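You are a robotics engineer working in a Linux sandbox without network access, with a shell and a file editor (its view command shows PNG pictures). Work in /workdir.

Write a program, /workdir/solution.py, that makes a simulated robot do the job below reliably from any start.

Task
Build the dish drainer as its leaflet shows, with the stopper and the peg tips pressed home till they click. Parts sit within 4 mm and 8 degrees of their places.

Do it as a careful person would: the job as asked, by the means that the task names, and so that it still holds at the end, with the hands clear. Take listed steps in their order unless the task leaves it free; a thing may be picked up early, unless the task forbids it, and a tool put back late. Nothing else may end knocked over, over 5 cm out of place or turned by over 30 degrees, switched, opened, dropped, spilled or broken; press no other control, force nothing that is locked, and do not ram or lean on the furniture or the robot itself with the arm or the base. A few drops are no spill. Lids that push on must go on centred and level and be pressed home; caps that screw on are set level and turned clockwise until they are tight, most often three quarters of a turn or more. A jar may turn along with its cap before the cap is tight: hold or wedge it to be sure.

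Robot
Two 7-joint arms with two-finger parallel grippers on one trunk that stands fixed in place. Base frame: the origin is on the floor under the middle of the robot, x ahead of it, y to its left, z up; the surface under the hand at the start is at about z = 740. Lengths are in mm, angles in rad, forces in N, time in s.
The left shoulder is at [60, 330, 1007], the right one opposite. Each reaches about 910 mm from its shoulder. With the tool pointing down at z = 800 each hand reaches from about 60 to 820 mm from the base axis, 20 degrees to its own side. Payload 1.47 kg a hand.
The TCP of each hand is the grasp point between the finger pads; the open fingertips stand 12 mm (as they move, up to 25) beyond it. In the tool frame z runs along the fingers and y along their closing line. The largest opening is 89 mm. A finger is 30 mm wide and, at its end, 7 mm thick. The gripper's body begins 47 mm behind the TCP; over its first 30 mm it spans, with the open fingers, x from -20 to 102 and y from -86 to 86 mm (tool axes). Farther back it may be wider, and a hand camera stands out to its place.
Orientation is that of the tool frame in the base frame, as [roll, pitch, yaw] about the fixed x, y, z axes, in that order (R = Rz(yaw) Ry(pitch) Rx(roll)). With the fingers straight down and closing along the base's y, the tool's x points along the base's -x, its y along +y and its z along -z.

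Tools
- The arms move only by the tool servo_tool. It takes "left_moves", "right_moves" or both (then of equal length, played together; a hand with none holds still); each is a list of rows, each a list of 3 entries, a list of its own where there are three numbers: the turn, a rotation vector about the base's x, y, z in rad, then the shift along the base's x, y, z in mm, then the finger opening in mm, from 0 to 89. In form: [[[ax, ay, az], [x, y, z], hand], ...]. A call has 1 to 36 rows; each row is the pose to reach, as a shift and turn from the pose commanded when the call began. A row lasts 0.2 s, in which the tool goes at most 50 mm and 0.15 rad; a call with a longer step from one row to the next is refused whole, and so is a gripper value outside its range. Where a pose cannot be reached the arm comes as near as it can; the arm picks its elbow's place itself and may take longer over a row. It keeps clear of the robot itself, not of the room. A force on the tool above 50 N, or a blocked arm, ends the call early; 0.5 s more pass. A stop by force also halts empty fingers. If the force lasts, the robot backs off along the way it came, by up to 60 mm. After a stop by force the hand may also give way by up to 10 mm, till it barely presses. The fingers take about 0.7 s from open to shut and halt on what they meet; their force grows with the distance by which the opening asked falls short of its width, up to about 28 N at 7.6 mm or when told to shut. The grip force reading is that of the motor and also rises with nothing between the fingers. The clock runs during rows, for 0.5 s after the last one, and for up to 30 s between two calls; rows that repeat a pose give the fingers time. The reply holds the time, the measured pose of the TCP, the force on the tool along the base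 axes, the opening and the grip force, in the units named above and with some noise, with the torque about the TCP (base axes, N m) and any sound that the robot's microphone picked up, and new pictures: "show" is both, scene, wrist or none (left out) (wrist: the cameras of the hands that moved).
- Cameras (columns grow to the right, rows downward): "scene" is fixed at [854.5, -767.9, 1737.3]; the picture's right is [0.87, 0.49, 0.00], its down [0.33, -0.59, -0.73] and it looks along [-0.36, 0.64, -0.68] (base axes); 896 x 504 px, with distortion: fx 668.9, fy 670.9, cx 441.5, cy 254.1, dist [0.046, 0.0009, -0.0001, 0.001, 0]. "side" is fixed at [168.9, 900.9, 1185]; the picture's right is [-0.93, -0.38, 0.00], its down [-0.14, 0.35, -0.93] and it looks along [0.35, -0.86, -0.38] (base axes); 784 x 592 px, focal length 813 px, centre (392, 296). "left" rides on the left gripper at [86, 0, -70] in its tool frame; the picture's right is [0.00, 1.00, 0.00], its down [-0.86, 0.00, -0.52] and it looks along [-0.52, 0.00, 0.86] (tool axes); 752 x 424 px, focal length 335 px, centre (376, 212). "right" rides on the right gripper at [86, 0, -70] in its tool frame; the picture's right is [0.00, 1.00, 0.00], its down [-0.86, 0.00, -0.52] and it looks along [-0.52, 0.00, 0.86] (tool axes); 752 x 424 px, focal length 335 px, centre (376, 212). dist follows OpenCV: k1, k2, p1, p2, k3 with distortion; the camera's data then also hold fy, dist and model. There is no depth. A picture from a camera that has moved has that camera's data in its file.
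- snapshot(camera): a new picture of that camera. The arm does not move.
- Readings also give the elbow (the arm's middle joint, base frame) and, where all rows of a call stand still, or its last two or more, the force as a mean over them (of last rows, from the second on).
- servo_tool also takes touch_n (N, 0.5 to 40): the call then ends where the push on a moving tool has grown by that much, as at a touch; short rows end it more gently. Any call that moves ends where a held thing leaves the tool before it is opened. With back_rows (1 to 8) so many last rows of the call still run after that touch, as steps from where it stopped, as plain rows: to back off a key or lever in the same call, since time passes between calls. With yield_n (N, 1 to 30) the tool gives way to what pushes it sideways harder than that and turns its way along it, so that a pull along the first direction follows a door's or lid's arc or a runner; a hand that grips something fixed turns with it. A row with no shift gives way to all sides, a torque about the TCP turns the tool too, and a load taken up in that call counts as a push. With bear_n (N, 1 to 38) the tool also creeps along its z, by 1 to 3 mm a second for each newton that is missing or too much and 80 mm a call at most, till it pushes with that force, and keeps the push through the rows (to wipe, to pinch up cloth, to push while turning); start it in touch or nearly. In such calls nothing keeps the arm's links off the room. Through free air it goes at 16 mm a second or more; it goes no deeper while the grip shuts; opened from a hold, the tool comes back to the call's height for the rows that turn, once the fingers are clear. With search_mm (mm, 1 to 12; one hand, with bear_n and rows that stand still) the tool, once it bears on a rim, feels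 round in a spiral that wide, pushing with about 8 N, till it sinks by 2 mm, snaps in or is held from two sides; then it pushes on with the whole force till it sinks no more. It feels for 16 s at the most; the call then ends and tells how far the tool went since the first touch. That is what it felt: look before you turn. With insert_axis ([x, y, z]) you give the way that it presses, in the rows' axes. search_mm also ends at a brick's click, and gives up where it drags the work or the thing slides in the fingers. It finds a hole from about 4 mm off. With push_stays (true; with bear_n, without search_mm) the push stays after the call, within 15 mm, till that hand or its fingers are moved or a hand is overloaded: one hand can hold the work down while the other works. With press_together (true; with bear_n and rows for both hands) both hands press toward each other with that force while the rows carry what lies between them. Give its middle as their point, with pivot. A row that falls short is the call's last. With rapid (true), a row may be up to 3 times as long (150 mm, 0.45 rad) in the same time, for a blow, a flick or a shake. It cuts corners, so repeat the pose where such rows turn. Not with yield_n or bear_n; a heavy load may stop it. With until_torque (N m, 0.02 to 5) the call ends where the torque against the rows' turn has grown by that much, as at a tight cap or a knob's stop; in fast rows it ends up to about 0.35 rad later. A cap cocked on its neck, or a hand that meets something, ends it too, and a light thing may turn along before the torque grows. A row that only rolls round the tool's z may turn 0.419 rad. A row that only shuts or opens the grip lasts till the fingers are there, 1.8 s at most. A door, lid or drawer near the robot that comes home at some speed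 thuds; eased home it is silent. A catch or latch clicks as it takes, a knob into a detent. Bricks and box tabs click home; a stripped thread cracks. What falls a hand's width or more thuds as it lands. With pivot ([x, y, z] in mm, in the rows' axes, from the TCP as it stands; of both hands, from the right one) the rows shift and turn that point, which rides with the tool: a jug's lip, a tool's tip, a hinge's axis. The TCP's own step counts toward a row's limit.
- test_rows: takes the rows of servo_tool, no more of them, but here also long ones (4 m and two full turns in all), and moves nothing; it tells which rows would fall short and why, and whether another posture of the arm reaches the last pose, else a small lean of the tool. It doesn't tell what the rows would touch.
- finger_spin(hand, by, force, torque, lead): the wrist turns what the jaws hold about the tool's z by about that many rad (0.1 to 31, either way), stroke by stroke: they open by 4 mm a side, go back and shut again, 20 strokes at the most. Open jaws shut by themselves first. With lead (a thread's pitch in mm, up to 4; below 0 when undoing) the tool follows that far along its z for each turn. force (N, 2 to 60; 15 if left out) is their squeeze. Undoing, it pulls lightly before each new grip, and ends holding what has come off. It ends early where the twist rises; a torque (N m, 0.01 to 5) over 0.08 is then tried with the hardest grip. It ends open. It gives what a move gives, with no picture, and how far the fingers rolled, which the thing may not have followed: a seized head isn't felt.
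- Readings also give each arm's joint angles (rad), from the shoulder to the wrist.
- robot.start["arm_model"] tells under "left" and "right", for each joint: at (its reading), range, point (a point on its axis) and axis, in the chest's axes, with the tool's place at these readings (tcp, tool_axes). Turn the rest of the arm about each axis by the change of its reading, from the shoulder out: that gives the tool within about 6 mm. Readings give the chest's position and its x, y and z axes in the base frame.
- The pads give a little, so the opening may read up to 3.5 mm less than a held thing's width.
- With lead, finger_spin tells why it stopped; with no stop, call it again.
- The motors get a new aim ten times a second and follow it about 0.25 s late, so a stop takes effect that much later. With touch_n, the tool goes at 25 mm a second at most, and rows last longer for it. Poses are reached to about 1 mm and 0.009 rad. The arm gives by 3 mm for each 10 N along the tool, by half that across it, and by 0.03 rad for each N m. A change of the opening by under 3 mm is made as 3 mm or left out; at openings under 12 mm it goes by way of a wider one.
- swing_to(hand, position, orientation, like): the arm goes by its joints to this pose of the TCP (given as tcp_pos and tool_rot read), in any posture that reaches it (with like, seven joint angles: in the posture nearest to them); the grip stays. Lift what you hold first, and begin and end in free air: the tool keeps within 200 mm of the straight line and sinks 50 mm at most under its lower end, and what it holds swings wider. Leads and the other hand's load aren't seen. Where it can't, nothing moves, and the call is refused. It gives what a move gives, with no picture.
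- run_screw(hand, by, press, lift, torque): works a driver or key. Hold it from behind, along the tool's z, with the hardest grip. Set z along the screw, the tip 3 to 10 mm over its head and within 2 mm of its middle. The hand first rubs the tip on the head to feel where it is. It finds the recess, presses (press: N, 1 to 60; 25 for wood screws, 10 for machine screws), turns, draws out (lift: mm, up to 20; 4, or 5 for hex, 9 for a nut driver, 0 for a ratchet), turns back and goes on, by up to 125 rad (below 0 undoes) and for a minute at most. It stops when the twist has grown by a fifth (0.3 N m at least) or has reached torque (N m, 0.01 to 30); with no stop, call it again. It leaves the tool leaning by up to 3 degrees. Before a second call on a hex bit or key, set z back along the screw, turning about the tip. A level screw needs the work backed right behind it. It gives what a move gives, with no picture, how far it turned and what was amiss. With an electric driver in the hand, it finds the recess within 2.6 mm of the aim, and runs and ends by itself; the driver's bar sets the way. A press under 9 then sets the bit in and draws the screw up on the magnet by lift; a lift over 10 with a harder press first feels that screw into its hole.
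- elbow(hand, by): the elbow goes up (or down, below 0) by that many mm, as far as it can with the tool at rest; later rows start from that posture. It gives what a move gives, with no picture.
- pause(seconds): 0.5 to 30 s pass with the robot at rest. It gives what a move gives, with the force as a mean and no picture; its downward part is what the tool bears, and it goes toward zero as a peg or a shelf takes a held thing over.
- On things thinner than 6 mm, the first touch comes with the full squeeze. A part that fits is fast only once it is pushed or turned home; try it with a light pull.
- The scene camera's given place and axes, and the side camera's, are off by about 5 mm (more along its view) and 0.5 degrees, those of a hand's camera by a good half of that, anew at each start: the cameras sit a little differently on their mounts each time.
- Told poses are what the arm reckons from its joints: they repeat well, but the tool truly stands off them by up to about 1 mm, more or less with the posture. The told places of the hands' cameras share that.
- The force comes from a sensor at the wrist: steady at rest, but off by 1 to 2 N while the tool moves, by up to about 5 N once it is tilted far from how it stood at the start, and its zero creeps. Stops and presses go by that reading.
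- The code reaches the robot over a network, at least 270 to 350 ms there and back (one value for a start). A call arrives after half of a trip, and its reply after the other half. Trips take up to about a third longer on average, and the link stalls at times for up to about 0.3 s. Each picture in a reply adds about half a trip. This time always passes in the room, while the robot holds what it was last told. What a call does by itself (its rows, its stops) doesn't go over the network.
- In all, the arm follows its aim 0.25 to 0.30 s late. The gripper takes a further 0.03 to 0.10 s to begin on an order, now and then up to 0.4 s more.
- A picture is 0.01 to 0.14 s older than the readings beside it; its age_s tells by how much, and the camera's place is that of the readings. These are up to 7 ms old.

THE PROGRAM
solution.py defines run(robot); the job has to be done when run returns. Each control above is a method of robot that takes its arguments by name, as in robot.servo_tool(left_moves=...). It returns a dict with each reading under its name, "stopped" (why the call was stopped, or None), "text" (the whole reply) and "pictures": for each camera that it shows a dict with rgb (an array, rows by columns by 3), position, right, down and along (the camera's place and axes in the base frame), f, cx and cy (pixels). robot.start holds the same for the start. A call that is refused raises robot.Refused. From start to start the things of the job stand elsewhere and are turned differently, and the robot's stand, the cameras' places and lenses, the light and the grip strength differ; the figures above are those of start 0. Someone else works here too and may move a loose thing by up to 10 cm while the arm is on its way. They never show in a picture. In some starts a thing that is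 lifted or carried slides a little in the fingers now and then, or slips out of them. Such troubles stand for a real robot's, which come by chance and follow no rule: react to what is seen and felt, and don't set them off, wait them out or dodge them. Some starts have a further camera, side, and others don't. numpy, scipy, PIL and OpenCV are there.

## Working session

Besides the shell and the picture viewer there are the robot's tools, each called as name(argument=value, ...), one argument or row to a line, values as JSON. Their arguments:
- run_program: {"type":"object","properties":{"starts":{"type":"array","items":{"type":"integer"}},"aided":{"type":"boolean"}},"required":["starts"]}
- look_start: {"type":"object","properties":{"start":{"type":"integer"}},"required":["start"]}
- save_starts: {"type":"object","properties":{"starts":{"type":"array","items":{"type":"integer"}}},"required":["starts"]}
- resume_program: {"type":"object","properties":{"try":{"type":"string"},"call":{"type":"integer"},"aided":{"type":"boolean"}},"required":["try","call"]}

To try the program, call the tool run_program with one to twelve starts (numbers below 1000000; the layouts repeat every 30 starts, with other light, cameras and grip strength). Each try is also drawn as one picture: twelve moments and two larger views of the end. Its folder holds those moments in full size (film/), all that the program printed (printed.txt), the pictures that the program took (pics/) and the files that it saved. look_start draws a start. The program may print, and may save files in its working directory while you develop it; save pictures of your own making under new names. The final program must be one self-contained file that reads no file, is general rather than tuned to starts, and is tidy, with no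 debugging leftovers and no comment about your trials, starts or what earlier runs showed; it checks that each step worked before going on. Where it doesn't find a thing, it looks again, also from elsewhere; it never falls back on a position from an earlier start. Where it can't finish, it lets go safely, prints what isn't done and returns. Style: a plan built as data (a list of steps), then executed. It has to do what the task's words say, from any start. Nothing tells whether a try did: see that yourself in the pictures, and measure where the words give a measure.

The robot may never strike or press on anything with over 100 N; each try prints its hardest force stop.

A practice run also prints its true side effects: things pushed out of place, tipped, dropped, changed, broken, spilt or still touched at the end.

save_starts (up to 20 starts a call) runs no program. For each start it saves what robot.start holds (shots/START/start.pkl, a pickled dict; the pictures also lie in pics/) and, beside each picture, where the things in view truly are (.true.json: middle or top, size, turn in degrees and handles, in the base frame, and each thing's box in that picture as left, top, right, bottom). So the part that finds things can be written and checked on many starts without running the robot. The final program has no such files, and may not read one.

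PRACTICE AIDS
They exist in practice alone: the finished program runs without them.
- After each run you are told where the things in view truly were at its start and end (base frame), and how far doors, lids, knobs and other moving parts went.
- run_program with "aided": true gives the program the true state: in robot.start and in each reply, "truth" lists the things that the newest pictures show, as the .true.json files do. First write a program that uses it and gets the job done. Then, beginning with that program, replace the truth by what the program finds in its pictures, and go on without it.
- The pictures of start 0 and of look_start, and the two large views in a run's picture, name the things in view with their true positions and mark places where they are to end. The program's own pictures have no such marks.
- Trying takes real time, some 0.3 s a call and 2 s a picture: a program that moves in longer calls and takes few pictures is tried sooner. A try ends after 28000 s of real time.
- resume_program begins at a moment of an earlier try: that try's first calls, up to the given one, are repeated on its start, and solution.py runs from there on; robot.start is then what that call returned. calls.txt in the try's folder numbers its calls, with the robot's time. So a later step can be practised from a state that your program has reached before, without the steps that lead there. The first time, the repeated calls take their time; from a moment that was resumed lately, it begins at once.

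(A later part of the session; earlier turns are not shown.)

```bash
cd /workdir; cat src/00_head.py src/10_geometry.py src/20_parts.py
```

```text
"""Builds the dish drainer in the order of its leaflet.

The hand cameras find the parts by matching edge models, and are themselves calibrated
on the tray. PLAN lists the steps. For each, a grasp is chosen that is in reach and clear
of everything, the part is picked up, measured in the fingers together with its place,
pushed home by feel, and looked at once more. Lengths are in mm, angles in rad, forces in N.
"""
import copy
import math
from contextlib import suppress
from dataclasses import dataclass, field, replace
from functools import cached_property
from itertools import islice, permutations, product

import cv2
import numpy as np
from scipy import fft, ndimage
from scipy.spatial import KDTree
from scipy.spatial.transform import Rotation

TABLE_Z = 740.0
DEG = math.pi / 180


# ---------------------------------------------------------------- geometry

AHEAD, SIDEWAYS, UP = np.eye(3)


def pose(position=(0, 0, 0), rotation=None):
    """A rigid motion as a 4 x 4 matrix."""
    T = np.eye(4)
    T[:3, 3] = position
    if rotation is not None:
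        T[:3, :3] = rotation
    return T


def turn(x=0.0, y=0.0, z=0.0):
    """The pose that turns by a rotation vector."""
    return pose(rotation=Rotation.from_rotvec([x, y, z]).as_matrix())


def shift(x=0.0, y=0.0, z=0.0):
    return pose((x, y, z))


def upright(x, y, z, yaw=0.0):
    return shift(x, y, z) @ turn(z=yaw)


def inverse(T):
    return pose(-T[:3, :3].T @ T[:3, 3], T[:3, :3].T)


def apply(T, points):
    return np.asarray(points, float) @ T[:3, :3].T + T[:3, 3]


def rotvec(T):
    return Rotation.from_matrix(T[:3, :3]).as_rotvec()


def twist(six):
    """The pose of a shift and a rotation vector."""
    return shift(*six[:3]) @ turn(*six[3:])


def untwist(T):
    return np.r_[T[:3, 3], rotvec(T)]


def yaw_of(T):
    return math.atan2(T[1, 0], T[0, 0])


def lean_of(T):
    return math.acos(min(1.0, max(-1.0, T[2, 2])))


def norm(v):
    return float(np.linalg.norm(v))


def unit(v):
    return v / np.maximum(np.linalg.norm(v, axis=-1, keepdims=True), 1e-9)


def wrap(angle, period=2 * math.pi):
    return (angle + period / 2) % period - period / 2


def triads(triangles):
    """For each triangle, the axes of a frame that is fixed to it."""
    along = unit(triangles[:, 1] - triangles[:, 0])
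    normal = unit(np.cross(along, triangles[:, 2] - triangles[:, 0]))
    return np.stack([along, np.cross(normal, along), normal], axis=-1)


def sides(triangles):
    return np.linalg.norm(triangles - np.roll(triangles, 1, axis=1), axis=-1)


def circle(radius, z, x=0.0, y=0.0, n=24):
    a = np.arange(n) * 2 * math.pi / n
    return np.c_[x + radius * np.cos(a), y + radius * np.sin(a), np.full(n, float(z))]


def oblong(half_x, half_y, z, corner=0.0, x=0.0, y=0.0):
    """A level rectangle with round corners, anticlockwise from above."""
    points = []
    for k, (sx, sy) in enumerate([(1, 1), (-1, 1), (-1, -1), (1, -1)]):
        for a in (np.linspace(0, 1, 5) if corner else [0.5]):
            a = (k + a) * math.pi / 2
            points.append([x + sx * (half_x - corner) + corner * math.cos(a),
                           y + sy * (half_y - corner) + corner * math.sin(a), z])
    return np.array(points, float)


def lathe(profile, x=0.0, y=0.0):
    return np.vstack([circle(r, z, x, y) for r, z in profile])


class Box:
    """A solid box, for clearances and for what hides what."""

    def __init__(self, T, half):
        self.T, self.half = T, np.asarray(half, float)

    @staticmethod
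    def between(low, high):
        low, high = np.asarray(low, float), np.asarray(high, float)
        return Box(pose((low + high) / 2), np.abs(high - low) / 2)

    @staticmethod
    def along(a, b, half):
        """A square bar from one point to another."""
        way = unit(b - a)
        axis = unit(np.cross(UP, way) + (1e-6, 0, 0))
        return Box(shift(*(a + b) / 2) @ turn(*axis * math.acos(way[2])), (half, half, norm(b - a) / 2))

    def moved(self, T):
        return Box(T @ self.T, self.half)

    def local(self, points):
        return (points - self.T[:3, 3]) @ self.T[:3, :3]

    def distance(self, points):
        """Signed distance of each point from the surface."""
        d = np.abs(self.local(points)) - self.half
        return np.linalg.norm(np.maximum(d, 0), axis=-1) + np.minimum(d.max(axis=-1), 0)

    def hides(self, eye, points, margin=0.0):
        """Which of the points have this box between them and the eye."""
        start = self.local(eye)
        ray = self.local(points) - start
        ray[np.abs(ray) < 1e-9] = 1e-9
        a, b = (-self.half - margin - start) / ray, (self.half + margin - start) / ray
        enter, leave = np.minimum(a, b).max(axis=-1), np.maximum(a, b).min(axis=-1)
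        return (enter < leave) & (leave > 0) & (enter < 1 - (2 + 2 * margin) / np.linalg.norm(ray, axis=-1))

    def skin(self, step):
        """Points spread over the surface."""
        axes = [np.linspace(-h, h, max(2, math.ceil(2 * h / step) + 1)) for h in self.half]
        grid = np.stack(np.meshgrid(*axes), -1).reshape(-1, 3)
        return apply(self.T, grid[(np.abs(grid) > self.half - 1e-6).any(axis=1)])


def lowest(boxes, T):
    """The height of the lowest corner of boxes that ride on a pose."""
    return min(box.T[2, 3] - np.abs(box.T[2, :3]) @ box.half for box in (box.moved(T) for box in boxes))


# ---------------------------------------------------------------- the hand's shape

PAD_HALF = 15.0
FINGERS_DOWN = turn(x=math.pi)


def fingertip(opening):
    """How far the fingertips stand beyond the TCP; they swing on 55 mm links."""
    return math.sqrt(55 ** 2 - (opening / 2 - 9) ** 2) - 30


def tilt_of(tool):
    """By how many degrees the fingers are tilted from straight down; the camera side rises with the tilt."""
    return math.degrees(math.atan2(tool[2, 0], -tool[2, 2]))


def finger_boxes(opening):
    tip, side = fingertip(opening), opening / 2
    boxes = []
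    for s in (-1, 1):
        boxes += [Box.between((-PAD_HALF, s * side, tip - 38), (PAD_HALF, s * (side + 7), tip)),
                  Box.between((-PAD_HALF, s * (side + 6), tip - 42), (PAD_HALF, s * (side + 13), tip - 7)),
                  Box.between((-PAD_HALF, s * (side + 2), -50), (PAD_HALF, s * (side + 19), tip - 36))]
    return boxes


def body_boxes(opening):
    tip, side = fingertip(opening), opening / 2
    boxes = [Box.between((-24, -54, -100), (31, 54, -47)), Box.between((-40, -52, -165), (40, 52, -100)),
             Box.between((-58, -20, -124), (-30, 20, -84)), Box.between((35, -8, -126), (88, 8, -88)),
             Box.between((74, -15, -101), (111, 15, -63)), Box.between((-55, -55, -300), (55, 55, -165))]
    for s in (-1, 1):
        boxes += [Box.between((-9, s * side, -88), (9, s * (side + 32), tip - 46)),
                  Box.between((-9, s * side, -88), (9, s * (0.8 * side + 54), 1.8 * tip - 80))]
    return boxes


# ---------------------------------------------------------------- the things

@dataclass
class Edge:
    """An edge that a camera can see.

    style is "outline" (of convex pieces), "rim" (an anticlockwise loop on a face that looks
    towards facing), "line" (an open rim) or "wire". looks lists colours, each with +1 where
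    the inside has more of it than the outside and -1 where it has less.
    """
    style: str
    pieces: list
    looks: tuple
    trust: float = 1.0
    radius: float = 0.0
    sunk: bool = False
    facing: tuple = (0, 0, 1)


@dataclass
class Grasp:
    """The tool's pose on a part. A usual grasp comes and goes along the part's axis, any other along the fingers.

    In a rough grasp the part may twist as the jaws close.
    """
    tool: np.ndarray
    width: float
    opening: float
    cost: float
    usual: bool = True
    rough: bool = False

    def backed(self, by):
        return shift(z=by) @ self.tool if self.usual else self.tool @ shift(z=-by)


@dataclass
class Span:
    """Where a part can be pinched however it lies: along axis, or across it for a rod. The fingertips go depth past point.

    The edges of a plate can also be pinched somewhat askew. A depth below 0 is a shallow pinch, for want of room.
    """
    point: tuple
    axis: tuple
    width: float
    depth: float
    rod: bool = False
    edges: bool = False

    def frames(self, T):
        """Yields the ways to pinch a part at this pose: a frame with y along the closing line, the width and the depth."""
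        for side in (1, -1):
            axis = side * T[:3, :3] @ self.axis
            closing = np.cross(UP, axis) if self.rod else axis
            if norm(closing[:2]) < (0.3 if self.rod else 0.5):
                continue
            closing = unit(closing)
            faces = [np.cross(closing, axis)] if self.rod else [face for face in T[:3, :3].T if abs(face @ closing) < 0.5]
            top = max(faces + [-face for face in faces], key=lambda face: face[2])
            frame, roll = pose(apply(T, self.point), np.c_[np.cross(closing, top), closing, top]), math.asin(closing[2])
            for askew in (0, roll / 2, roll) if self.edges and abs(roll) > 4 * DEG else [0]:
                if abs(askew) < 28 * DEG:
                    yield frame @ turn(x=-askew), self.width * math.cos(askew), self.depth + self.width / 2 * abs(math.sin(askew))


@dataclass(eq=False)
class Kind:
    """A kind of thing; its frame stands in the middle of its foot.

    folds is its symmetry about z, 0 if round; a reversible thing is the same upside down.
    proof is the share of its edges that must be seen.
    """
    name: str
    edges: list
    solids: list
    folds: int
    grasps: list = field(default_factory=list)
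    proof: float = 0.45
    reversible: bool = False
    spans: list = field(default_factory=list)

    def __post_init__(self):
        self.skin = np.vstack([box.T[:3, 3] for box in self.solids] + [box.skin(8) for box in self.solids])
        self.height = self.skin[:, 2].max()
        self.middle = shift(z=self.height / 2)
        self.flip = self.middle @ turn(y=math.pi) @ inverse(self.middle)
        self.size = np.ptp(self.skin, axis=0).max()
        self.small = self.size < 30

    def turns(self):
        n = self.folds or 24
        return [turn(z=2 * math.pi * k / n) for k in range(n)]

    def bottom(self, T):
        return min(apply(T, piece)[:, 2].min() - edge.radius for edge in self.edges for piece in edge.pieces)

    def lift(self, grasp):
        """How far the hand draws back to clear the thing, or rises to draw it out of its rack."""
        ends = apply(grasp.tool, [(x, 0, fingertip(grasp.width)) for x in (-PAD_HALF, PAD_HALF)])
        return max(self.height - ends[:, 2].min() + 10, 34) if grasp.usual else 40

    def odd_grasps(self, T, tilts=(0, 15, -15, 30, -30, 45, -40, 60), depths=(0, 5), spares=(13, 7)):
        """Grasps from above of a thing at any pose, clear of the table and of the thing itself."""
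        grasps = []
        ways = [(span, *way) for span in self.spans for way in span.frames(T)]
        for (span, frame, width, depth), deeper, spare in product(ways, depths, spares):
            cost = (1 + norm(span.point - self.middle[:3, 3]) / 40 + 3 * abs(frame[2, 1]) + (13 - spare) / 2
                    + (depth - span.depth - deeper) / 3 + max(0, -span.depth))
            for grasp in pinches(-depth - deeper, width, spare, tilts if span.depth > 0 else [0], cost=cost):
                tool = frame @ grasp.tool
                sunk = TABLE_Z + 0.3 - lowest(finger_boxes(width) + finger_boxes(grasp.opening), tool)
                tool = shift(z=max(sunk, 0)) @ tool
                own = apply(inverse(tool) @ T, self.skin)
                shut = width * (1.42 if span.rod else 1) + 3
                if (sunk < 1.5 and -50 < tilt_of(tool) < 75 and lowest(body_boxes(grasp.opening), tool) > TABLE_Z + 4
                        and all(box.distance(own).min() > 0 for box in finger_boxes(shut) + body_boxes(shut))):
                    grasps.append(Grasp(inverse(T) @ tool, grasp.width, grasp.opening, grasp.cost + slant(tilt_of(tool)) / 3, usual=False))
        return grasps

    def rough_grasps(self, T):
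        """Grasps of a small thing from all sides, whichever way it lies."""
        width, outline, grasps = min(span.width for span in self.spans), np.vstack(self.edges[0].pieces), []
        for heading, floor, spare in product(np.arange(0, 360, 15) * DEG, (2, 6), (10, 5)):
            frame = upright(*(T @ self.middle)[:2, 3], self.bottom(T), heading)
            across = apply(inverse(frame) @ T, outline)[:, 1]
            over = inverse(T) @ frame @ shift(y=(across.min() + across.max()) / 2)
            grasps += [replace(grasp, tool=over @ grasp.tool, usual=False, rough=True)
                       for grasp in pinches(floor, width, np.ptp(across) + spare - width, (0, 25, 45), cost=floor + 10 - spare)]
        return grasps

    def laid_flat(self, T):
        """The nearest pose in which the thing stands or lies square on a level floor."""
        up = T[2, :3]
        axes = np.eye(3) if self.folds else np.array([UP, unit(up * (1, 1, 0))])
        axis = axes[np.abs(axes @ up).argmax()]
        swing = Rotation.align_vectors([up], [axis * np.sign(axis @ up)])[0]
        return T @ self.middle @ pose(rotation=swing.as_matrix()) @ inverse(self.middle)

    def rests(self):
        """Poses on the floor in many attitudes, the lowest first."""
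        rests = []
        for lean in np.linspace(0, math.pi / 2, 5) if self.reversible else np.linspace(0, math.pi, 9):
            ways = max(1, 2 * round(4 * math.sin(lean))) if self.folds else 1
            for k in range(ways):
                T = turn(y=lean) @ turn(z=k * math.pi / ways)
                rests.append(shift(z=-self.bottom(T)) @ T)
        return sorted(rests, key=lambda T: (T @ self.middle)[2, 3])


BRIGHT, DARK = (("light", 1),), (("light", -1),)
TEAL, RED, WOOD = (("teal", 1),), (("red", 1),), (("wood", 1),)
PALE = (("light", 1), ("wood", -1), ("light", -0.5))


def block(half_x, half_y, low, high, corner=0.0):
    return np.vstack([oblong(half_x, half_y, z, corner) for z in (low, high)])


def post(half_x, half_y, low, high, x=0.0, y=0.0):
    return Box.between((x - half_x, y - half_y, low), (x + half_x, y + half_y, high))


def walls(half_x, half_y, thick, high):
    return ([post(thick / 2, half_y, 0, high, x=s * (half_x - thick / 2)) for s in (-1, 1)]
            + [post(half_x, thick / 2, 0, high, y=s * (half_y - thick / 2)) for s in (-1, 1)])


def slant(tilt):
    """The cost of a tilt of the tool."""
    return tilt / 20 if tilt > 0 else -tilt / 10


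def pinches(floor, width, spare, tilts, x=0.0, heading=0.0, cost=0.0):
    """Grasps about the upright line at x, with the fingers' lowest corner at height floor."""
    grasps = []
    for tilt in tilts:
        side = math.copysign(1, tilt)
        corner = (x - side * (PAD_HALF - 13 * min(abs(tilt) / 45, 1)), 0, floor)
        tool = (turn(z=heading) @ shift(*corner) @ turn(y=-tilt * DEG) @ FINGERS_DOWN
                @ shift(side * PAD_HALF, 0, -fingertip(width)))
        grasps.append(Grasp(tool, width, width + spare, cost + slant(tilt)))
    return grasps


def hoop_wire(on_arch, on_leg=1):
    """Points along the middle of a hoop's wire."""
    a, leg = np.linspace(0, math.pi, on_arch), np.linspace((50, 0, 3), (50, 0, 55.3), on_leg, endpoint=False)
    return np.vstack([leg, np.c_[50 * np.cos(a), 0 * a, 55.3 + 42.3 * np.sin(a)], leg[::-1] * (-1, 1, 1)])


def wire_boxes(points, radius):
    return [Box(shift(*(a + b) / 2) @ turn(y=-math.atan2(b[2] - a[2], b[0] - a[0])),
                (norm(b - a) / 2 + 1, radius, radius + 0.5)) for a, b in zip(points, points[1:])]


def printed(points):
    """Points of the leaflet, given across it and up its slope."""
    return np.array([(u, v * math.cos(60 * DEG), v * math.sin(60 * DEG)) for u, v in points])


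FLOOR = 4.8
RAIL_X, RAIL_Y, PIN_X = -67.5, 50.0, 96.0
HOLES = [(k - 2.5) * 29.0 for k in range(6)]
SOCKETS = [(74.5, y) for y in (72.0, 0.0, -72.0)]
DRAIN, SEAT = (140.6, -62.0), (140.5, 42.0)
PINS = [(RAIL_X + x, y) for x in (-PIN_X, PIN_X) for y in (-RAIL_Y, RAIL_Y)]
TILTS = (0, 10, 20, 30, 40, 50, -12, -25)

TRAY = Kind(
    "tray",
    [Edge("outline", [block(180, 110.3, 0, 20.5, 8)], DARK, trust=0.3)]
    + [Edge("outline", [lathe([(4.1, 5), (4.1, 16), (3.3, 18)], *p)], BRIGHT) for p in PINS]
    + [Edge("rim", [circle(6.25, 25.6, *p)], DARK) for p in SOCKETS]
    + [Edge("rim", [circle(10.65, 26.7, *p)], BRIGHT, trust=0.5) for p in SOCKETS]
    + [Edge("rim", [circle(8.95, 10.2, *DRAIN)], DARK), Edge("rim", [circle(13.1, 10.2, *DRAIN)], BRIGHT, trust=0.5),
       Edge("rim", [oblong(32, 57.8, 13.5, 0, *SEAT)], BRIGHT, trust=0.3)],
    walls(180, 110, 5, 21) + [post(180, 110, 0, FLOOR), post(13, 13, 0, 10, *DRAIN)] + [wall.moved(shift(*SEAT)) for wall in walls(32, 58, 3.4, 13)]
    + [post(4, 4, 0, 19, *p) for p in PINS] + [post(10.5, 10.5, 0, 27, *p) for p in SOCKETS],
    folds=1)

STOPPER = Kind(
    "stopper",
    [Edge("outline", [lathe([(8, 0), (8.7, 5.5)]), lathe([(13, 5.5), (13, 8.6)]), lathe([(7, 8.6), (7, 22), (5.6, 23.4)])], RED)],
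    [post(13, 13, 0, 8.6), post(7, 7, 0, 23.4)],
    folds=0, grasps=pinches(10.5, 14, 14, TILTS),
    spans=[Span((0, 0, z), UP, 14, 4, rod=True) for z in (15, 20)] + [Span((0, 0, 7), UP, 26, 7, rod=True)])

RAIL = Kind(
    "rail",
    [Edge("outline", [block(105, 10, 0, 20)], WOOD, trust=0.4)]
    + [Edge("rim", [circle(4.3 if abs(x) == PIN_X else 3.5, 10 + 10 * s, x)[::s]], DARK, facing=(0, 0, s))
       for x in (-PIN_X, *HOLES, PIN_X) for s in (1, -1)],
    [post(105, 10, 0, 20)],
    folds=2, reversible=True, grasps=sum((pinches(4, 20, 14, (0, 15, 30, -15), x=x, cost=abs(x) / 15) for x in (0, -30, 30)), []),
    spans=[Span((x, 0, 10), axis, 20, 6) for x in (-75, -50, 0, 50, 75) for axis in (SIDEWAYS, UP)]
    + [Span((x, 0, 10), axis, 20, -7) for x in (-30, 0, 30) for axis in (SIDEWAYS, UP)])

HOOP = Kind(
    "hoop",
    [Edge("wire", [hoop_wire(25)], PALE, radius=3.05)]
    + [Edge("line", [s * circle(1.9, 0, 50)[np.arange(-4, 5)]], PALE, facing=(s, 0, 0)) for s in (-1, 1)],
    wire_boxes(hoop_wire(7), 3),
    folds=2, grasps=pinches(69, 6, 8, (0, 15, 30), x=36), proof=0.4,
    spans=[Span((x, 0, z), axis, 6, 2.2, rod=axis is UP) for x in (-50, 50) for z in (16, 38) for axis in (UP, AHEAD)]
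    + [Span((0, 0, 97), AHEAD, 6, 2.2, rod=True)])

HOLDER = Kind(
    "holder",
    [Edge("outline", [np.vstack([block(54, 28, 0, 99.8, 4), oblong(53.4, 27.4, 100.4, 3.4)])], PALE, trust=0.5),
     Edge("rim", [oblong(51.5, 25.3, 100, 2.7)], DARK)]
    + [Edge("rim", [circle(1.75, 2 + 2 * s, x + dx, y, n=12)[::s]], DARK, sunk=s > 0, facing=(0, 0, s))
       for x in (-35.3, 0, 35.3) for dx in (-5, 5) for y in (-11.3, 0, 11.3) for s in (1, -1)],
    walls(54, 28, 2.7, 100),
    folds=2, grasps=pinches(70, 56, 18, TILTS)
    + pinches(78, 2.7, 14, (0, 20, 30, 40, 50), heading=math.pi / 2, cost=3.0), proof=0.4,
    spans=[Span((x, 0, z), SIDEWAYS, 56, 8) for x in (-38, 38) for z in (18, 50, 82)]
    + [Span((x, y, 92), AHEAD, 2.7, 5) for x in (-52.65, 52.65) for y in (-8, 8)])
for wall_pinch in HOLDER.grasps[len(TILTS):]:
    wall_pinch.tool = shift(x=52.65) @ wall_pinch.tool

DIVIDER = Kind(
    "divider",
    [Edge("outline", [block(24, 1.5, 0, 112)], TEAL)],
    [post(24, 1.5, 0, 112)],
    folds=2, reversible=True, grasps=pinches(90, 3, 13, (0, 15, -12)) + pinches(99, 48, 12, (0, 10, 20, 30, 40), heading=math.pi / 2, cost=2.0),
    spans=[Span((0, 0, z), AHEAD, 48, 1.1, edges=True) for z in (16, 36, 56, 76, 96)]
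    + [Span((x, 0, z), SIDEWAYS, 3, 4) for x in (-14, 14) for z in (16, 96)])

PEG = Kind(
    "peg",
    [Edge("outline", [lathe([(5, 0), (6, 1), (6, 102)]), lathe([(4.5, 102), (4.5, 114), (3.6, 115)])],
          (("wood", 1), ("light", 1), ("light", -0.5)))],
    [post(6, 6, 0, 115)],
    folds=0, grasps=pinches(70, 12, 14, TILTS), proof=0.4, spans=[Span((0, 0, z), UP, 12, 5, rod=True) for z in (0, 14, 35, 60, 85, 105)])

TIP = Kind(
    "tip",
    [Edge("outline", [lathe([(9, 0), (9, 15.3), (7.8, 18.5), (5.3, 20.2), (1, 21)])], TEAL),
     Edge("rim", [circle(4.6, 0)[::-1]], DARK, facing=-UP)],
    [post(9, 9, 0, 21)],
    folds=0, grasps=pinches(3, 18, 14, TILTS) + pinches(9.5, 18, 14, TILTS, cost=6.0),
    spans=[Span((0, 0, z), UP, 18, 7, rod=True) for z in (8, 13)])

RACK_HOLES = [36 * (k - 2.5) for k in range(6)]
HOOP_RACK = Kind(
    "hoop rack",
    [Edge("outline", [block(105, 10, 0, 20) + (0, y, 0) for y in (-50, 50)] + [block(105, 45, 0, 4)], WOOD, trust=0.4)]
    + [Edge("rim", [oblong(105, 10, 20, y=y)], WOOD + BRIGHT, trust=0.4) for y in (-50, 50)]
    + [Edge("rim", [circle(3.5, 20, x, y, n=12)], DARK) for x in RACK_HOLES for y in (-50, 50)],
    [post(105, 10, 0, 20, y=-50), post(105, 10, 0, 20, y=50), post(105, 60, 0, 5)],
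    folds=2)

BLOCK_HOLES, BLOCK_SLOTS = (-90, -45, 0), (44, 89)
PEG_BLOCK = Kind(
    "peg block",
    [Edge("outline", [block(113, 35, 0, 25)], WOOD), Edge("rim", [oblong(113, 35, 25)], WOOD + BRIGHT, trust=0.5)]
    + [Edge("rim", [circle(6.3, 25, x)], DARK, trust=0.5) for x in BLOCK_HOLES],
    [post(113, 35, 0, 25)],
    folds=2)

LEAFLET_FACE = (0, -math.sin(60 * DEG), math.cos(60 * DEG))
LEAFLET = Kind(
    "leaflet",
    [Edge("rim", [printed(p)], DARK, facing=LEAFLET_FACE)
     for p in ([(45, 17.5), (157, 17.5), (157, 86), (45, 86)], [(-197.5, 222), (-129.5, 196), (-106.5, 225), (-171.5, 248)])]
    + [Edge("line", [printed([(-165.5, 52), (-68.5, 18), (-35.5, 55)])], DARK, facing=LEAFLET_FACE)]
    + [Edge("line", [printed([(u, 131), (u + 70, 107), (u + 90, 135)])], DARK, facing=LEAFLET_FACE)
       for u in (-196.5, -95.5, 5.5, 106)],
    [Box(turn(x=60 * DEG) @ shift(0, 150, -4), (212, 158, 6)), post(150, 75, 0, 110, y=140), post(212, 100, 0, 4, y=100)],
    folds=1, proof=0.4)

RACKED = {
    HOOP_RACK: [(HOOP, upright(x, 0, 4, math.pi / 2)) for x in RACK_HOLES],
    PEG_BLOCK: [(PEG, upright(x, 0, 4)) for x in BLOCK_HOLES] + [(DIVIDER, upright(x, 0, 4, math.pi / 2)) for x in BLOCK_SLOTS],
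}


class Thing:
    """A thing in the room. It moves along with its host: a rack, the tray, another part or a hand."""

    def __init__(self, kind, T, host=None):
        self.kind, self.host, self.pushes = kind, host, 0
        self.T = T

    @property
    def T(self):
        return self.host.T @ self.local if self.host else self.local

    @T.setter
    def T(self, T):
        self.local = twist(untwist(inverse(self.host.T) @ T if self.host else T))

    def attach(self, host):
        T, self.host = self.T, host
        self.T = T

    def stands(self):
        return lean_of(self.T) < (15 if self.kind.small else 5) * DEG

    def middle(self):
        return (self.T @ self.kind.middle)[:3, 3]

    def boxes(self):
        T = self.T
        return [b.moved(T) for b in self.kind.solids]
```

```bash
cd /workdir; cat src/30_vision.py
```

```text
# ---------------------------------------------------------------- vision

COLOURS = {"light": (1 / 3, 1 / 3, 1 / 3), "teal": (-1, 0.55, 0.45), "red": (0.8, -0.5, -0.3), "wood": (0.7, 0.3, -1)}
PIXEL_ERROR = 1.0
ARM_DOUBT = np.repeat([3.0, 0.006, 0.002], [3, 3, 7])


def look_up(image, uv, how=cv2.INTER_LINEAR):
    uv = (uv - 0.5).astype(np.float32)
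    return cv2.remap(image, uv[..., 0], uv[..., 1], how, borderMode=cv2.BORDER_REPLICATE)


class Camera:
    def __init__(self, T, f, centre):
        self.T, self.f, self.centre = T, f, np.asarray(centre, float)

    def project(self, points):
        """Pixels and depths of points."""
        q = (points - self.T[:3, 3]) @ self.T[:3, :3]
        return self.centre + self.f * q[..., :2] / np.maximum(q[..., 2:], 1.0), q[..., 2]

    def slopes(self, points):
        """How the pixels change as the points move: n x 2 x 3."""
        uv, depth = self.project(points)
        R = self.T[:3, :3]
        return (self.f * R.T[None, :2] - (uv - self.centre)[..., None] * R[:, 2]) / depth[:, None, None]

    def trace(self, edge, T, step=3.0):
        """Points along an edge as it is seen from here, and their outward normals in the picture."""
        eye, found = self.T[:3, 3], []
        pieces = [apply(T, p) for p in edge.pieces]
        if edge.style in ("rim", "line") and unit(eye - pieces[0].mean(axis=0)) @ T[:3, :3] @ edge.facing < 0.25:
            return np.zeros((0, 3)), np.zeros((0, 2))
        pixels = [self.project(p)[0].astype(np.float32) for p in pieces]
        for k, (points, uv) in enumerate(zip(pieces, pixels)):
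            order = cv2.convexHull(uv, returnPoints=False)[:, 0] if edge.style == "outline" else np.arange(len(uv))[::-1]
            if edge.style in ("outline", "rim"):
                order = np.r_[order, order[0]]
            points, uv = points[order], uv[order]
            depth = np.maximum(self.project(points)[1], 1.0)
            run = np.r_[0, np.cumsum(np.linalg.norm(np.diff(uv, axis=0), axis=1))]
            n = int(np.clip(run[-1] / step, 8, 240))
            at = (np.arange(n) + 0.5) * run[-1] / n
            i = np.clip(np.searchsorted(run, at) - 1, 0, len(run) - 2)
            t = (at - run[i]) / np.maximum(run[i + 1] - run[i], 1e-9)
            t = t * depth[i] / (t * depth[i] + (1 - t) * depth[i + 1])
            X = points[i] + (points[i + 1] - points[i]) * t[:, None]
            normals = unit(uv[i + 1] - uv[i])[:, ::-1] * (1, -1)
            if edge.style == "wire":
                out = unit(np.cross(points[i + 1] - points[i], X - eye)) * edge.radius
                out *= np.sign(((self.project(X + out)[0] - self.project(X)[0]) * normals).sum(axis=1))[:, None]
                X, normals = np.vstack([X + out, X - out]), np.vstack([normals, -normals])
            for other in pixels[:k] + pixels[k + 1:]:
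                hull = cv2.convexHull(other)
                keep = np.array([cv2.pointPolygonTest(hull, (u, v), True) < -1 for u, v in self.project(X)[0]], bool)
                X, normals = X[keep], normals[keep]
            found.append((X, normals))
        return np.vstack([f[0] for f in found]), np.vstack([f[1] for f in found])


class View(Camera):
    """A hand camera's picture. Its place follows the hand's calibration."""

    def __init__(self, hand, picture):
        self.hand, self.told = hand, hand.told @ hand.mount
        self.sway = np.c_[np.eye(6), hand.sway(self.told)]
        self.place()
        self.f, self.centre = picture["f"], np.array([picture["cx"], picture["cy"]])
        self.blinds = [b.moved(hand.T) for b in finger_boxes(hand.opening) + body_boxes(hand.opening)[:1]] + hand.other.boxes()
        rgb = np.asarray(picture["rgb"], np.float32)[..., :3]
        self.size = np.array(rgb.shape[1::-1])
        few = rgb[::4, ::4].reshape(-1, 3)
        grey = few[(np.ptp(few, axis=1) < 0.25 * few.max(axis=1)) & (few.max(axis=1) < 245) & (few.min(axis=1) > 40)]
        self.rgb = rgb * (grey.mean() / grey.mean(axis=0)) if len(grey) > 500 else rgb
        self.cache, self.open = {}, np.ones(rgb.shape[:2], np.float32)

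    def place(self):
        self.T = self.told @ twist(self.sway @ self.hand.errors)

    def ignoring(self, things):
        """This view with the edges of known things blotted out, and the leaflet's drawings dimmed."""
        view = copy.copy(self)
        view.cache, view.open = {}, self.open.copy()
        for thing in sorted(things, key=lambda thing: thing.kind is not LEAFLET):
            if thing.kind is LEAFLET:
                uv, depth = self.project(apply(thing.T, printed(product(range(-210, 211, 30), range(0, 301, 30)))))
                if (depth > 20).any():
                    cv2.fillConvexPoly(view.open, cv2.convexHull(np.int32(uv[depth > 20])), 0.5)
            for _, X, _, _ in self.samples(thing.kind, thing.T, []):
                for u, v in self.project(X)[0]:
                    cv2.circle(view.open, (int(u), int(v)), 2, 0.0, -1)
        return view

    def channel(self, colour):
        """The picture in one colour, and the slope per pixel at which an edge begins to count."""
        if colour not in self.cache:
            image = cv2.GaussianBlur(self.rgb @ np.float32(COLOURS[colour]), (0, 0), 0.7)
            grain = np.median(np.abs(image[::3, 2:] - image[::3, :-2])) / 2
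            self.cache[colour] = image, max(2.5, 5 * float(grain))
        return self.cache[colour]

    def gradient(self, colour, blur, uv):
        """The direction in which a colour grows at these pixels: of length 1 at a clear edge, shorter elsewhere."""
        if (colour, blur) not in self.cache:
            image, least = self.channel(colour)
            dy, dx = np.gradient(cv2.GaussianBlur(image, (0, 0), blur))
            scale = np.sqrt(dx ** 2 + dy ** 2 + (2.5 * least / blur) ** 2)
            self.cache[colour, blur] = np.uint8(np.dstack([dx, dy]) * (self.open / scale)[..., None] * 127 + 128.5)
        return (np.float32(look_up(self.cache[colour, blur], uv)) - 128) / 127

    @cached_property
    def ridges(self):
        """How much each pixel looks like the middle of a thin white line, from 0 to 1."""
        image, least = self.channel("light")
        image = cv2.GaussianBlur(image, (0, 0), 1.0)
        steps = [np.rint(far * way).astype(int) for way in circle(1, 0, n=16)[:8, :2] for far in (4, 6)]
        rise = np.max([image - np.maximum(np.roll(image, step, (0, 1)), np.roll(image, -step, (0, 1))) for step in steps], axis=0)
        rise = np.maximum(rise, 0) / (4 * least)
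        white = cv2.blur(np.ptp(self.rgb, axis=-1), (3, 3)) < 0.22 * image
        return np.float32(white * cv2.erode(self.open, np.ones((3, 3))) * rise ** 2 / (1 + rise ** 2))

    def sees(self, points, hiding=()):
        uv, depth = self.project(points)
        seen = (depth > 20) & (uv > 4).all(axis=-1) & (uv < self.size - 4).all(axis=-1)
        if seen.any():
            eye, low, high = self.T[:3, 3], uv[seen].min(axis=0), uv[seen].max(axis=0)
            for box in list(hiding) + self.blinds:
                middle, far = self.project(box.T[:3, 3])
                size = norm(box.half) + 2
                spread = 2.5 * self.f * size / max(far - size, 1e-3)
                if (middle + spread > low).all() and (middle - spread < high).all():
                    seen[seen] = ~box.hides(eye, points[seen], 0.7)
        return seen

    def samples(self, kind, T, hiding):
        """The visible edge points of a thing: (looks, points, normals, trust) for each sort of edge."""
        sorts = {}
        for edge in kind.edges:
            X, normals = self.trace(edge, T)
            sorts.setdefault((edge.looks, edge.sunk), []).append((X, normals, np.full(len(X), edge.trust)))
        found = []
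        for (looks, sunk), parts in sorts.items():
            X, normals, trust = (np.concatenate(p) for p in zip(*parts))
            seen = self.sees(X, hiding + [b.moved(T) for b in kind.solids if sunk])
            if seen.any():
                found.append((looks, X[seen], normals[seen], trust[seen]))
        return found

    def nearest_edges(self, looks, points, normals, reach):
        """For each point, how far out along its normal the picture has an edge, and how clear that is (0 to 1)."""
        offsets = np.arange(-reach - 1, reach + 1.1, 0.5)
        lines = self.project(points)[0][:, None] + normals[:, None] * offsets[:, None]
        along = (normals[:, ::-1] * (1, -1))[:, None]
        slope = 0
        for colour, sign in looks:
            image, least = self.channel(colour)
            profile = sum(look_up(image, lines + k * along, cv2.INTER_CUBIC) for k in (-1, 0, 1)) / 3
            slope = np.maximum(slope, sign * (profile[:, :-2] - profile[:, 2:]) / least)
        left, mid, right, offsets = slope[:, :-2], slope[:, 1:-1], slope[:, 2:], offsets[2:-2]
        peaks = np.where((mid >= left) & (mid > right), mid, 0) * look_up(self.open, lines[:, 2:-2])
        best = np.arange(len(points)), (peaks * np.exp(-(offsets / reach) ** 2)).argmax(axis=1)
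        fine = 0.25 * (left[best] - right[best]) / np.minimum(left[best] - 2 * mid[best] + right[best], -1e-6)
        return offsets[best[1]] + np.clip(fine, -0.3, 0.3), peaks[best] ** 2 / (1 + peaks[best] ** 2)


@dataclass
class Fit:
    """support is the share of the model's edges that the pictures bear out, ends that of the edges that run across them."""
    T: np.ndarray
    support: float = 0.0
    ends: float = 0.0
    count: int = 0

    def merit(self):
        return self.support * self.count / (self.count + 20)

    def gain(self):
        """A measure that favours the pose which explains the most."""
        return self.count * (self.support - 0.35)

    def proves(self, kind, leniency=1.0):
        return self.count >= 10 and self.support * leniency >= kind.proof

    def is_sure(self):
        return self.count >= 20 and self.support >= 0.58

    def disproves(self, kind, leniency=1.0):
        return self.count >= 20 and self.support * leniency < kind.proof


def motion_slopes(slopes, points, frame):
    """How pixels change with a twist of the points in a frame: n x 2 x 6."""
    g = slopes @ frame[:3, :3]
    return np.concatenate([g, np.cross(apply(inverse(frame), points)[:, None], g)], axis=-1)


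def rough_twist(kind, T, views, sigma, frame, hiding):
    """The twist, among many drawn within sigma, that lays the model best on the pictures' edges."""
    sets = []
    for view in views:
        for looks, X, normals, trust in view.samples(kind, T, hiding):
            few = slice(None, None, 1 + len(X) // 150)
            X, normals = X[few], normals[few]
            sets.append((view, looks, view.project(X)[0], motion_slopes(view.slopes(X), X, frame), normals, trust[few]))
    best, random = np.zeros(6), np.random.default_rng(0)
    total = sum(s[5].sum() for s in sets)
    for spread, blur, count in ((1.2, 2.5, 1500), (0.5, 2.5, 400), (0.3, 1.2, 400), (0.12, 1.2, 300)) if sets else ():
        tries = np.vstack([best, best + spread * sigma * random.standard_normal((count, 6))])
        score = -0.006 * ((tries / sigma) ** 2).sum(axis=1)
        for view, looks, uv, J, normals, trust in sets:
            pixels = np.float32(uv) + (np.float32(tries) @ np.float32(J).reshape(-1, 6).T).reshape(len(tries), -1, 2)
            match = 0
            for colour, sign in looks:
                growth = view.gradient(colour, blur, pixels) * np.float32(-sign * normals)
                match = np.maximum(match, growth[..., 0] + growth[..., 1])
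            score += match ** 2 @ trust / total
        best = tries[score.argmax()]
    return best


def fit(kind, T, views, sigma, frame=None, hiding=(), hands=()):
    """Refine a pose on the pictures' edges; sigma is the doubt about it, as a twist in frame.

    The hands that are given are calibrated along with it.
    """
    frame, hiding = T if frame is None else frame, list(hiding)
    doubt = np.maximum(np.r_[sigma, 0.3, np.tile(ARM_DOUBT, len(hands))], 1e-5)
    x = np.zeros(len(doubt))
    if not hands:
        x[:6] = rough_twist(kind, T, views, doubt[:6], frame, hiding)
    for reach in (12.0, 9.0, 6.0, 4.0, 3.0, 2.0, 2.0) if hands else (4.0, 3.0, 2.0, 2.0):
        now, rows = frame @ twist(x[:6]) @ inverse(frame) @ T, []
        for view in views:
            for looks, X, normals, trust in view.samples(kind, now, hiding):
                offset, clear = view.nearest_edges(looks, X, normals, reach)
                slopes = normals[:, None] @ view.slopes(X)
                J = [motion_slopes(slopes, X, frame @ twist(x[:6]))[:, 0], np.ones((len(X), 1))]
                J += [-motion_slopes(slopes, X, view.T)[:, 0] @ view.sway * (hand is view.hand) for hand in hands]
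                rows.append((np.hstack(J), offset - x[6], clear, trust, normals[:, 1] ** 4))
        if not rows:
            return Fit(T)
        J, miss, clear, trust, across = (np.concatenate(r) for r in zip(*rows))
        change = np.zeros(len(x))
        for scale in np.linspace(reach, max(reach / 4, 0.6), 5):
            weight = trust * clear / (1 + ((miss - J @ change) / scale) ** 2) ** 2 / PIXEL_ERROR ** 2
            change = np.linalg.solve(J.T @ (J * weight[:, None]) + np.diag(doubt ** -2), J.T @ (weight * miss) - x / doubt ** 2)
        x += change
        for hand, errors in zip(hands, x[7:].reshape(-1, len(ARM_DOUBT))):
            hand.errors = errors.copy()
            for view in views:
                view.place()
    borne = trust * clear * np.exp(-((miss - J @ change) / 1.5) ** 2)
    return Fit(frame @ twist(x[:6]) @ inverse(frame) @ T, borne.sum() / trust.sum(), borne @ across / (trust @ across + 1e-9), len(miss))


class Survey:
    """Pictures laid onto level planes over a part of the table, to search them for things."""

    def __init__(self, views, low, high, cell=2.5):
        self.views, self.cell = views, cell
        self.xs, self.ys = np.arange(low[0], high[0], cell), np.arange(low[1], high[1], cell)
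        self.shape = tuple(fft.next_fast_len(len(a) + int(230 / cell)) for a in (self.xs, self.ys))
        self.planes, self.spectra = {}, {}

    def plane(self, z):
        """For each view, the homography from cells at height z to pixels, and the cells that it sees."""
        if z not in self.planes:
            X = np.stack(np.broadcast_arrays(self.xs[::3, None], self.ys[::3], z), -1)
            cells = np.array([[0, self.cell, self.xs[0]], [self.cell, 0, self.ys[0]], [0, 0, z], [0, 0, 1]])
            self.planes[z] = []
            for view in self.views:
                lens = np.array([[view.f, 0, view.centre[0] - 0.5], [0, view.f, view.centre[1] - 0.5], [0, 0, 1]])
                self.planes[z].append((view, lens @ inverse(view.T)[:3] @ cells, view.sees(X)))
        return self.planes[z]

    def spectrum(self, colour, z):
        """The spectrum of the edge directions at height z, as complex numbers."""
        if (colour, z) not in self.spectra:
            total, count, size = 0, 0, (len(self.ys), len(self.xs))
            for view, homography, seen in self.plane(z):
                image, least = view.channel(colour)
                if colour in ("teal", "red"):
                    image = np.maximum(image - 0.35 * view.channel("light")[0], 0) * 2
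                dx, dy = np.gradient(cv2.GaussianBlur(self.laid(cv2.GaussianBlur(image, (0, 0), 1.0), homography), (0, 0), 0.8))
                seen = cv2.resize(np.float32(seen), size) > 0.99
                total = total + seen * self.laid(view.open, homography) * (dx + 1j * dy) / np.sqrt(dx ** 2 + dy ** 2 + (2 * least) ** 2)
                count = count + seen
            self.spectra[colour, z] = fft.fft2(np.complex64(total / np.maximum(count, 1)), self.shape)
        return self.spectra[colour, z]

    def wires(self, wire, known):
        """The likeliest poses of a bent white wire that may lie any way, best first. known lists the boxes of other things."""
        zs, size, volume = TABLE_Z + self.cell * np.arange(1, 56), (len(self.ys), len(self.xs)), []
        for z in zs:
            seen = [(cv2.resize(np.float32(seen), size) > 0.99, self.laid(view.ridges, homography)) for view, homography, seen in self.plane(z)]
            volume.append(sum(a * b for a, b in seen) / np.maximum(sum(a for a, _ in seen), 3))
        volume, origin = np.dstack(volume), np.array([self.xs[0], self.ys[0], zs[0]])
        peaks = np.argwhere((volume > 0.3) & (volume >= ndimage.maximum_filter(volume, 3)))
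        points = origin + self.cell * peaks[np.argsort(-volume[tuple(peaks.T)])]
        points = points[np.min([box.distance(points) for box in known], axis=0) > 1.5][:400]
        if len(points) < 3:
            return []
        found = np.random.default_rng(0).choice(points, (400000, 3))
        found = found[((sides(found) > 30) & (sides(found) < 120)).all(axis=1)][:8000]
        model = np.array(list(product(wire, repeat=3)))
        match = model[KDTree(sides(model)).query(sides(found), 4)[1].ravel()]
        found = found.repeat(4, axis=0)
        rotations = triads(found) @ triads(match).transpose(0, 2, 1)
        places = found.mean(axis=1) - (rotations @ match.mean(axis=1)[..., None])[..., 0]
        traces = wire @ rotations.transpose(0, 2, 1) + places[:, None]
        scores = ndimage.map_coordinates(ndimage.maximum_filter(volume, 2) ** 2, ((traces - origin) / self.cell).T, order=1).mean(axis=0)
        poses = []
        while len(poses) < 8 and scores.max(initial=0) > 0.03:
            best = scores.argmax()
            poses.append(pose(places[best], rotations[best]))
            scores[np.linalg.norm(traces[:, [0, -1]].mean(axis=1) - traces[best, [0, -1]].mean(axis=0), axis=1) < 10] = 0
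        return poses

    def laid(self, image, homography):
        return cv2.warpPerspective(image, homography, (len(self.ys), len(self.xs)),
                                   flags=cv2.INTER_LINEAR | cv2.WARP_INVERSE_MAP, borderMode=cv2.BORDER_REPLICATE)

    def search(self, kind, rest=np.eye(4), yaws=None):
        """Yields the likeliest poses of a thing that rests on the table like that, with their scores, best first."""
        above = Camera(shift(z=600) @ FINGERS_DOWN, 600.0, (0, 0))
        layers = {}
        for edge in kind.edges:
            X, normals = above.trace(edge, rest, step=2.0)
            if edge.sunk or not len(X):
                continue
            colour, sign = edge.looks[0]
            for (x, y, z), (u, v) in zip(X, normals):
                darker = sign * (u - 1j * v)
                mark = (x + 1j * y + 1.2 * darker, -darker / math.sqrt(len(X)))
                layers.setdefault((colour, TABLE_Z + 10 * round(z / 10)), []).append(mark)
        layers = {key: np.array(marks).T for key, marks in layers.items()}
        weight = sum(np.abs(marks[1]).sum() for marks in layers.values())
        size = max(np.abs(marks[0]).max() for marks in layers.values())
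        standing = lean_of(rest) < 0.1
        if yaws is None:
            span = 2 * math.pi / (max(kind.folds, 1) if standing else 1)
            yaws = [0.0] if standing and not kind.folds else np.arange(0, span, min(2 * self.cell / size, 0.3))
        best = np.zeros((len(self.xs), len(self.ys)), np.float32)
        best_yaw = np.zeros_like(best)
        for yaw in yaws:
            product = 0
            for key, marks in layers.items():
                where, normals = marks * np.exp(1j * yaw)
                stencil = np.zeros(self.shape, np.complex64)
                np.add.at(stencil, (np.rint(where.real / self.cell).astype(int), np.rint(where.imag / self.cell).astype(int)), normals)
                product = product + self.spectrum(*key) * fft.fft2(stencil).conj()
            score = fft.ifft2(product).real[:best.shape[0], :best.shape[1]] / weight
            best_yaw[score > best] = yaw
            best = np.maximum(best, score)
        while best.max() > 0.15:
            i, j = np.unravel_index(best.argmax(), best.shape)
            yield best[i, j], upright(self.xs[i], self.ys[j], TABLE_Z, float(best_yaw[i, j])) @ rest
            best[np.hypot(self.xs[:, None] - self.xs[i], self.ys - self.ys[j]) < max(16, min(size / 2, 25))] = 0
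```

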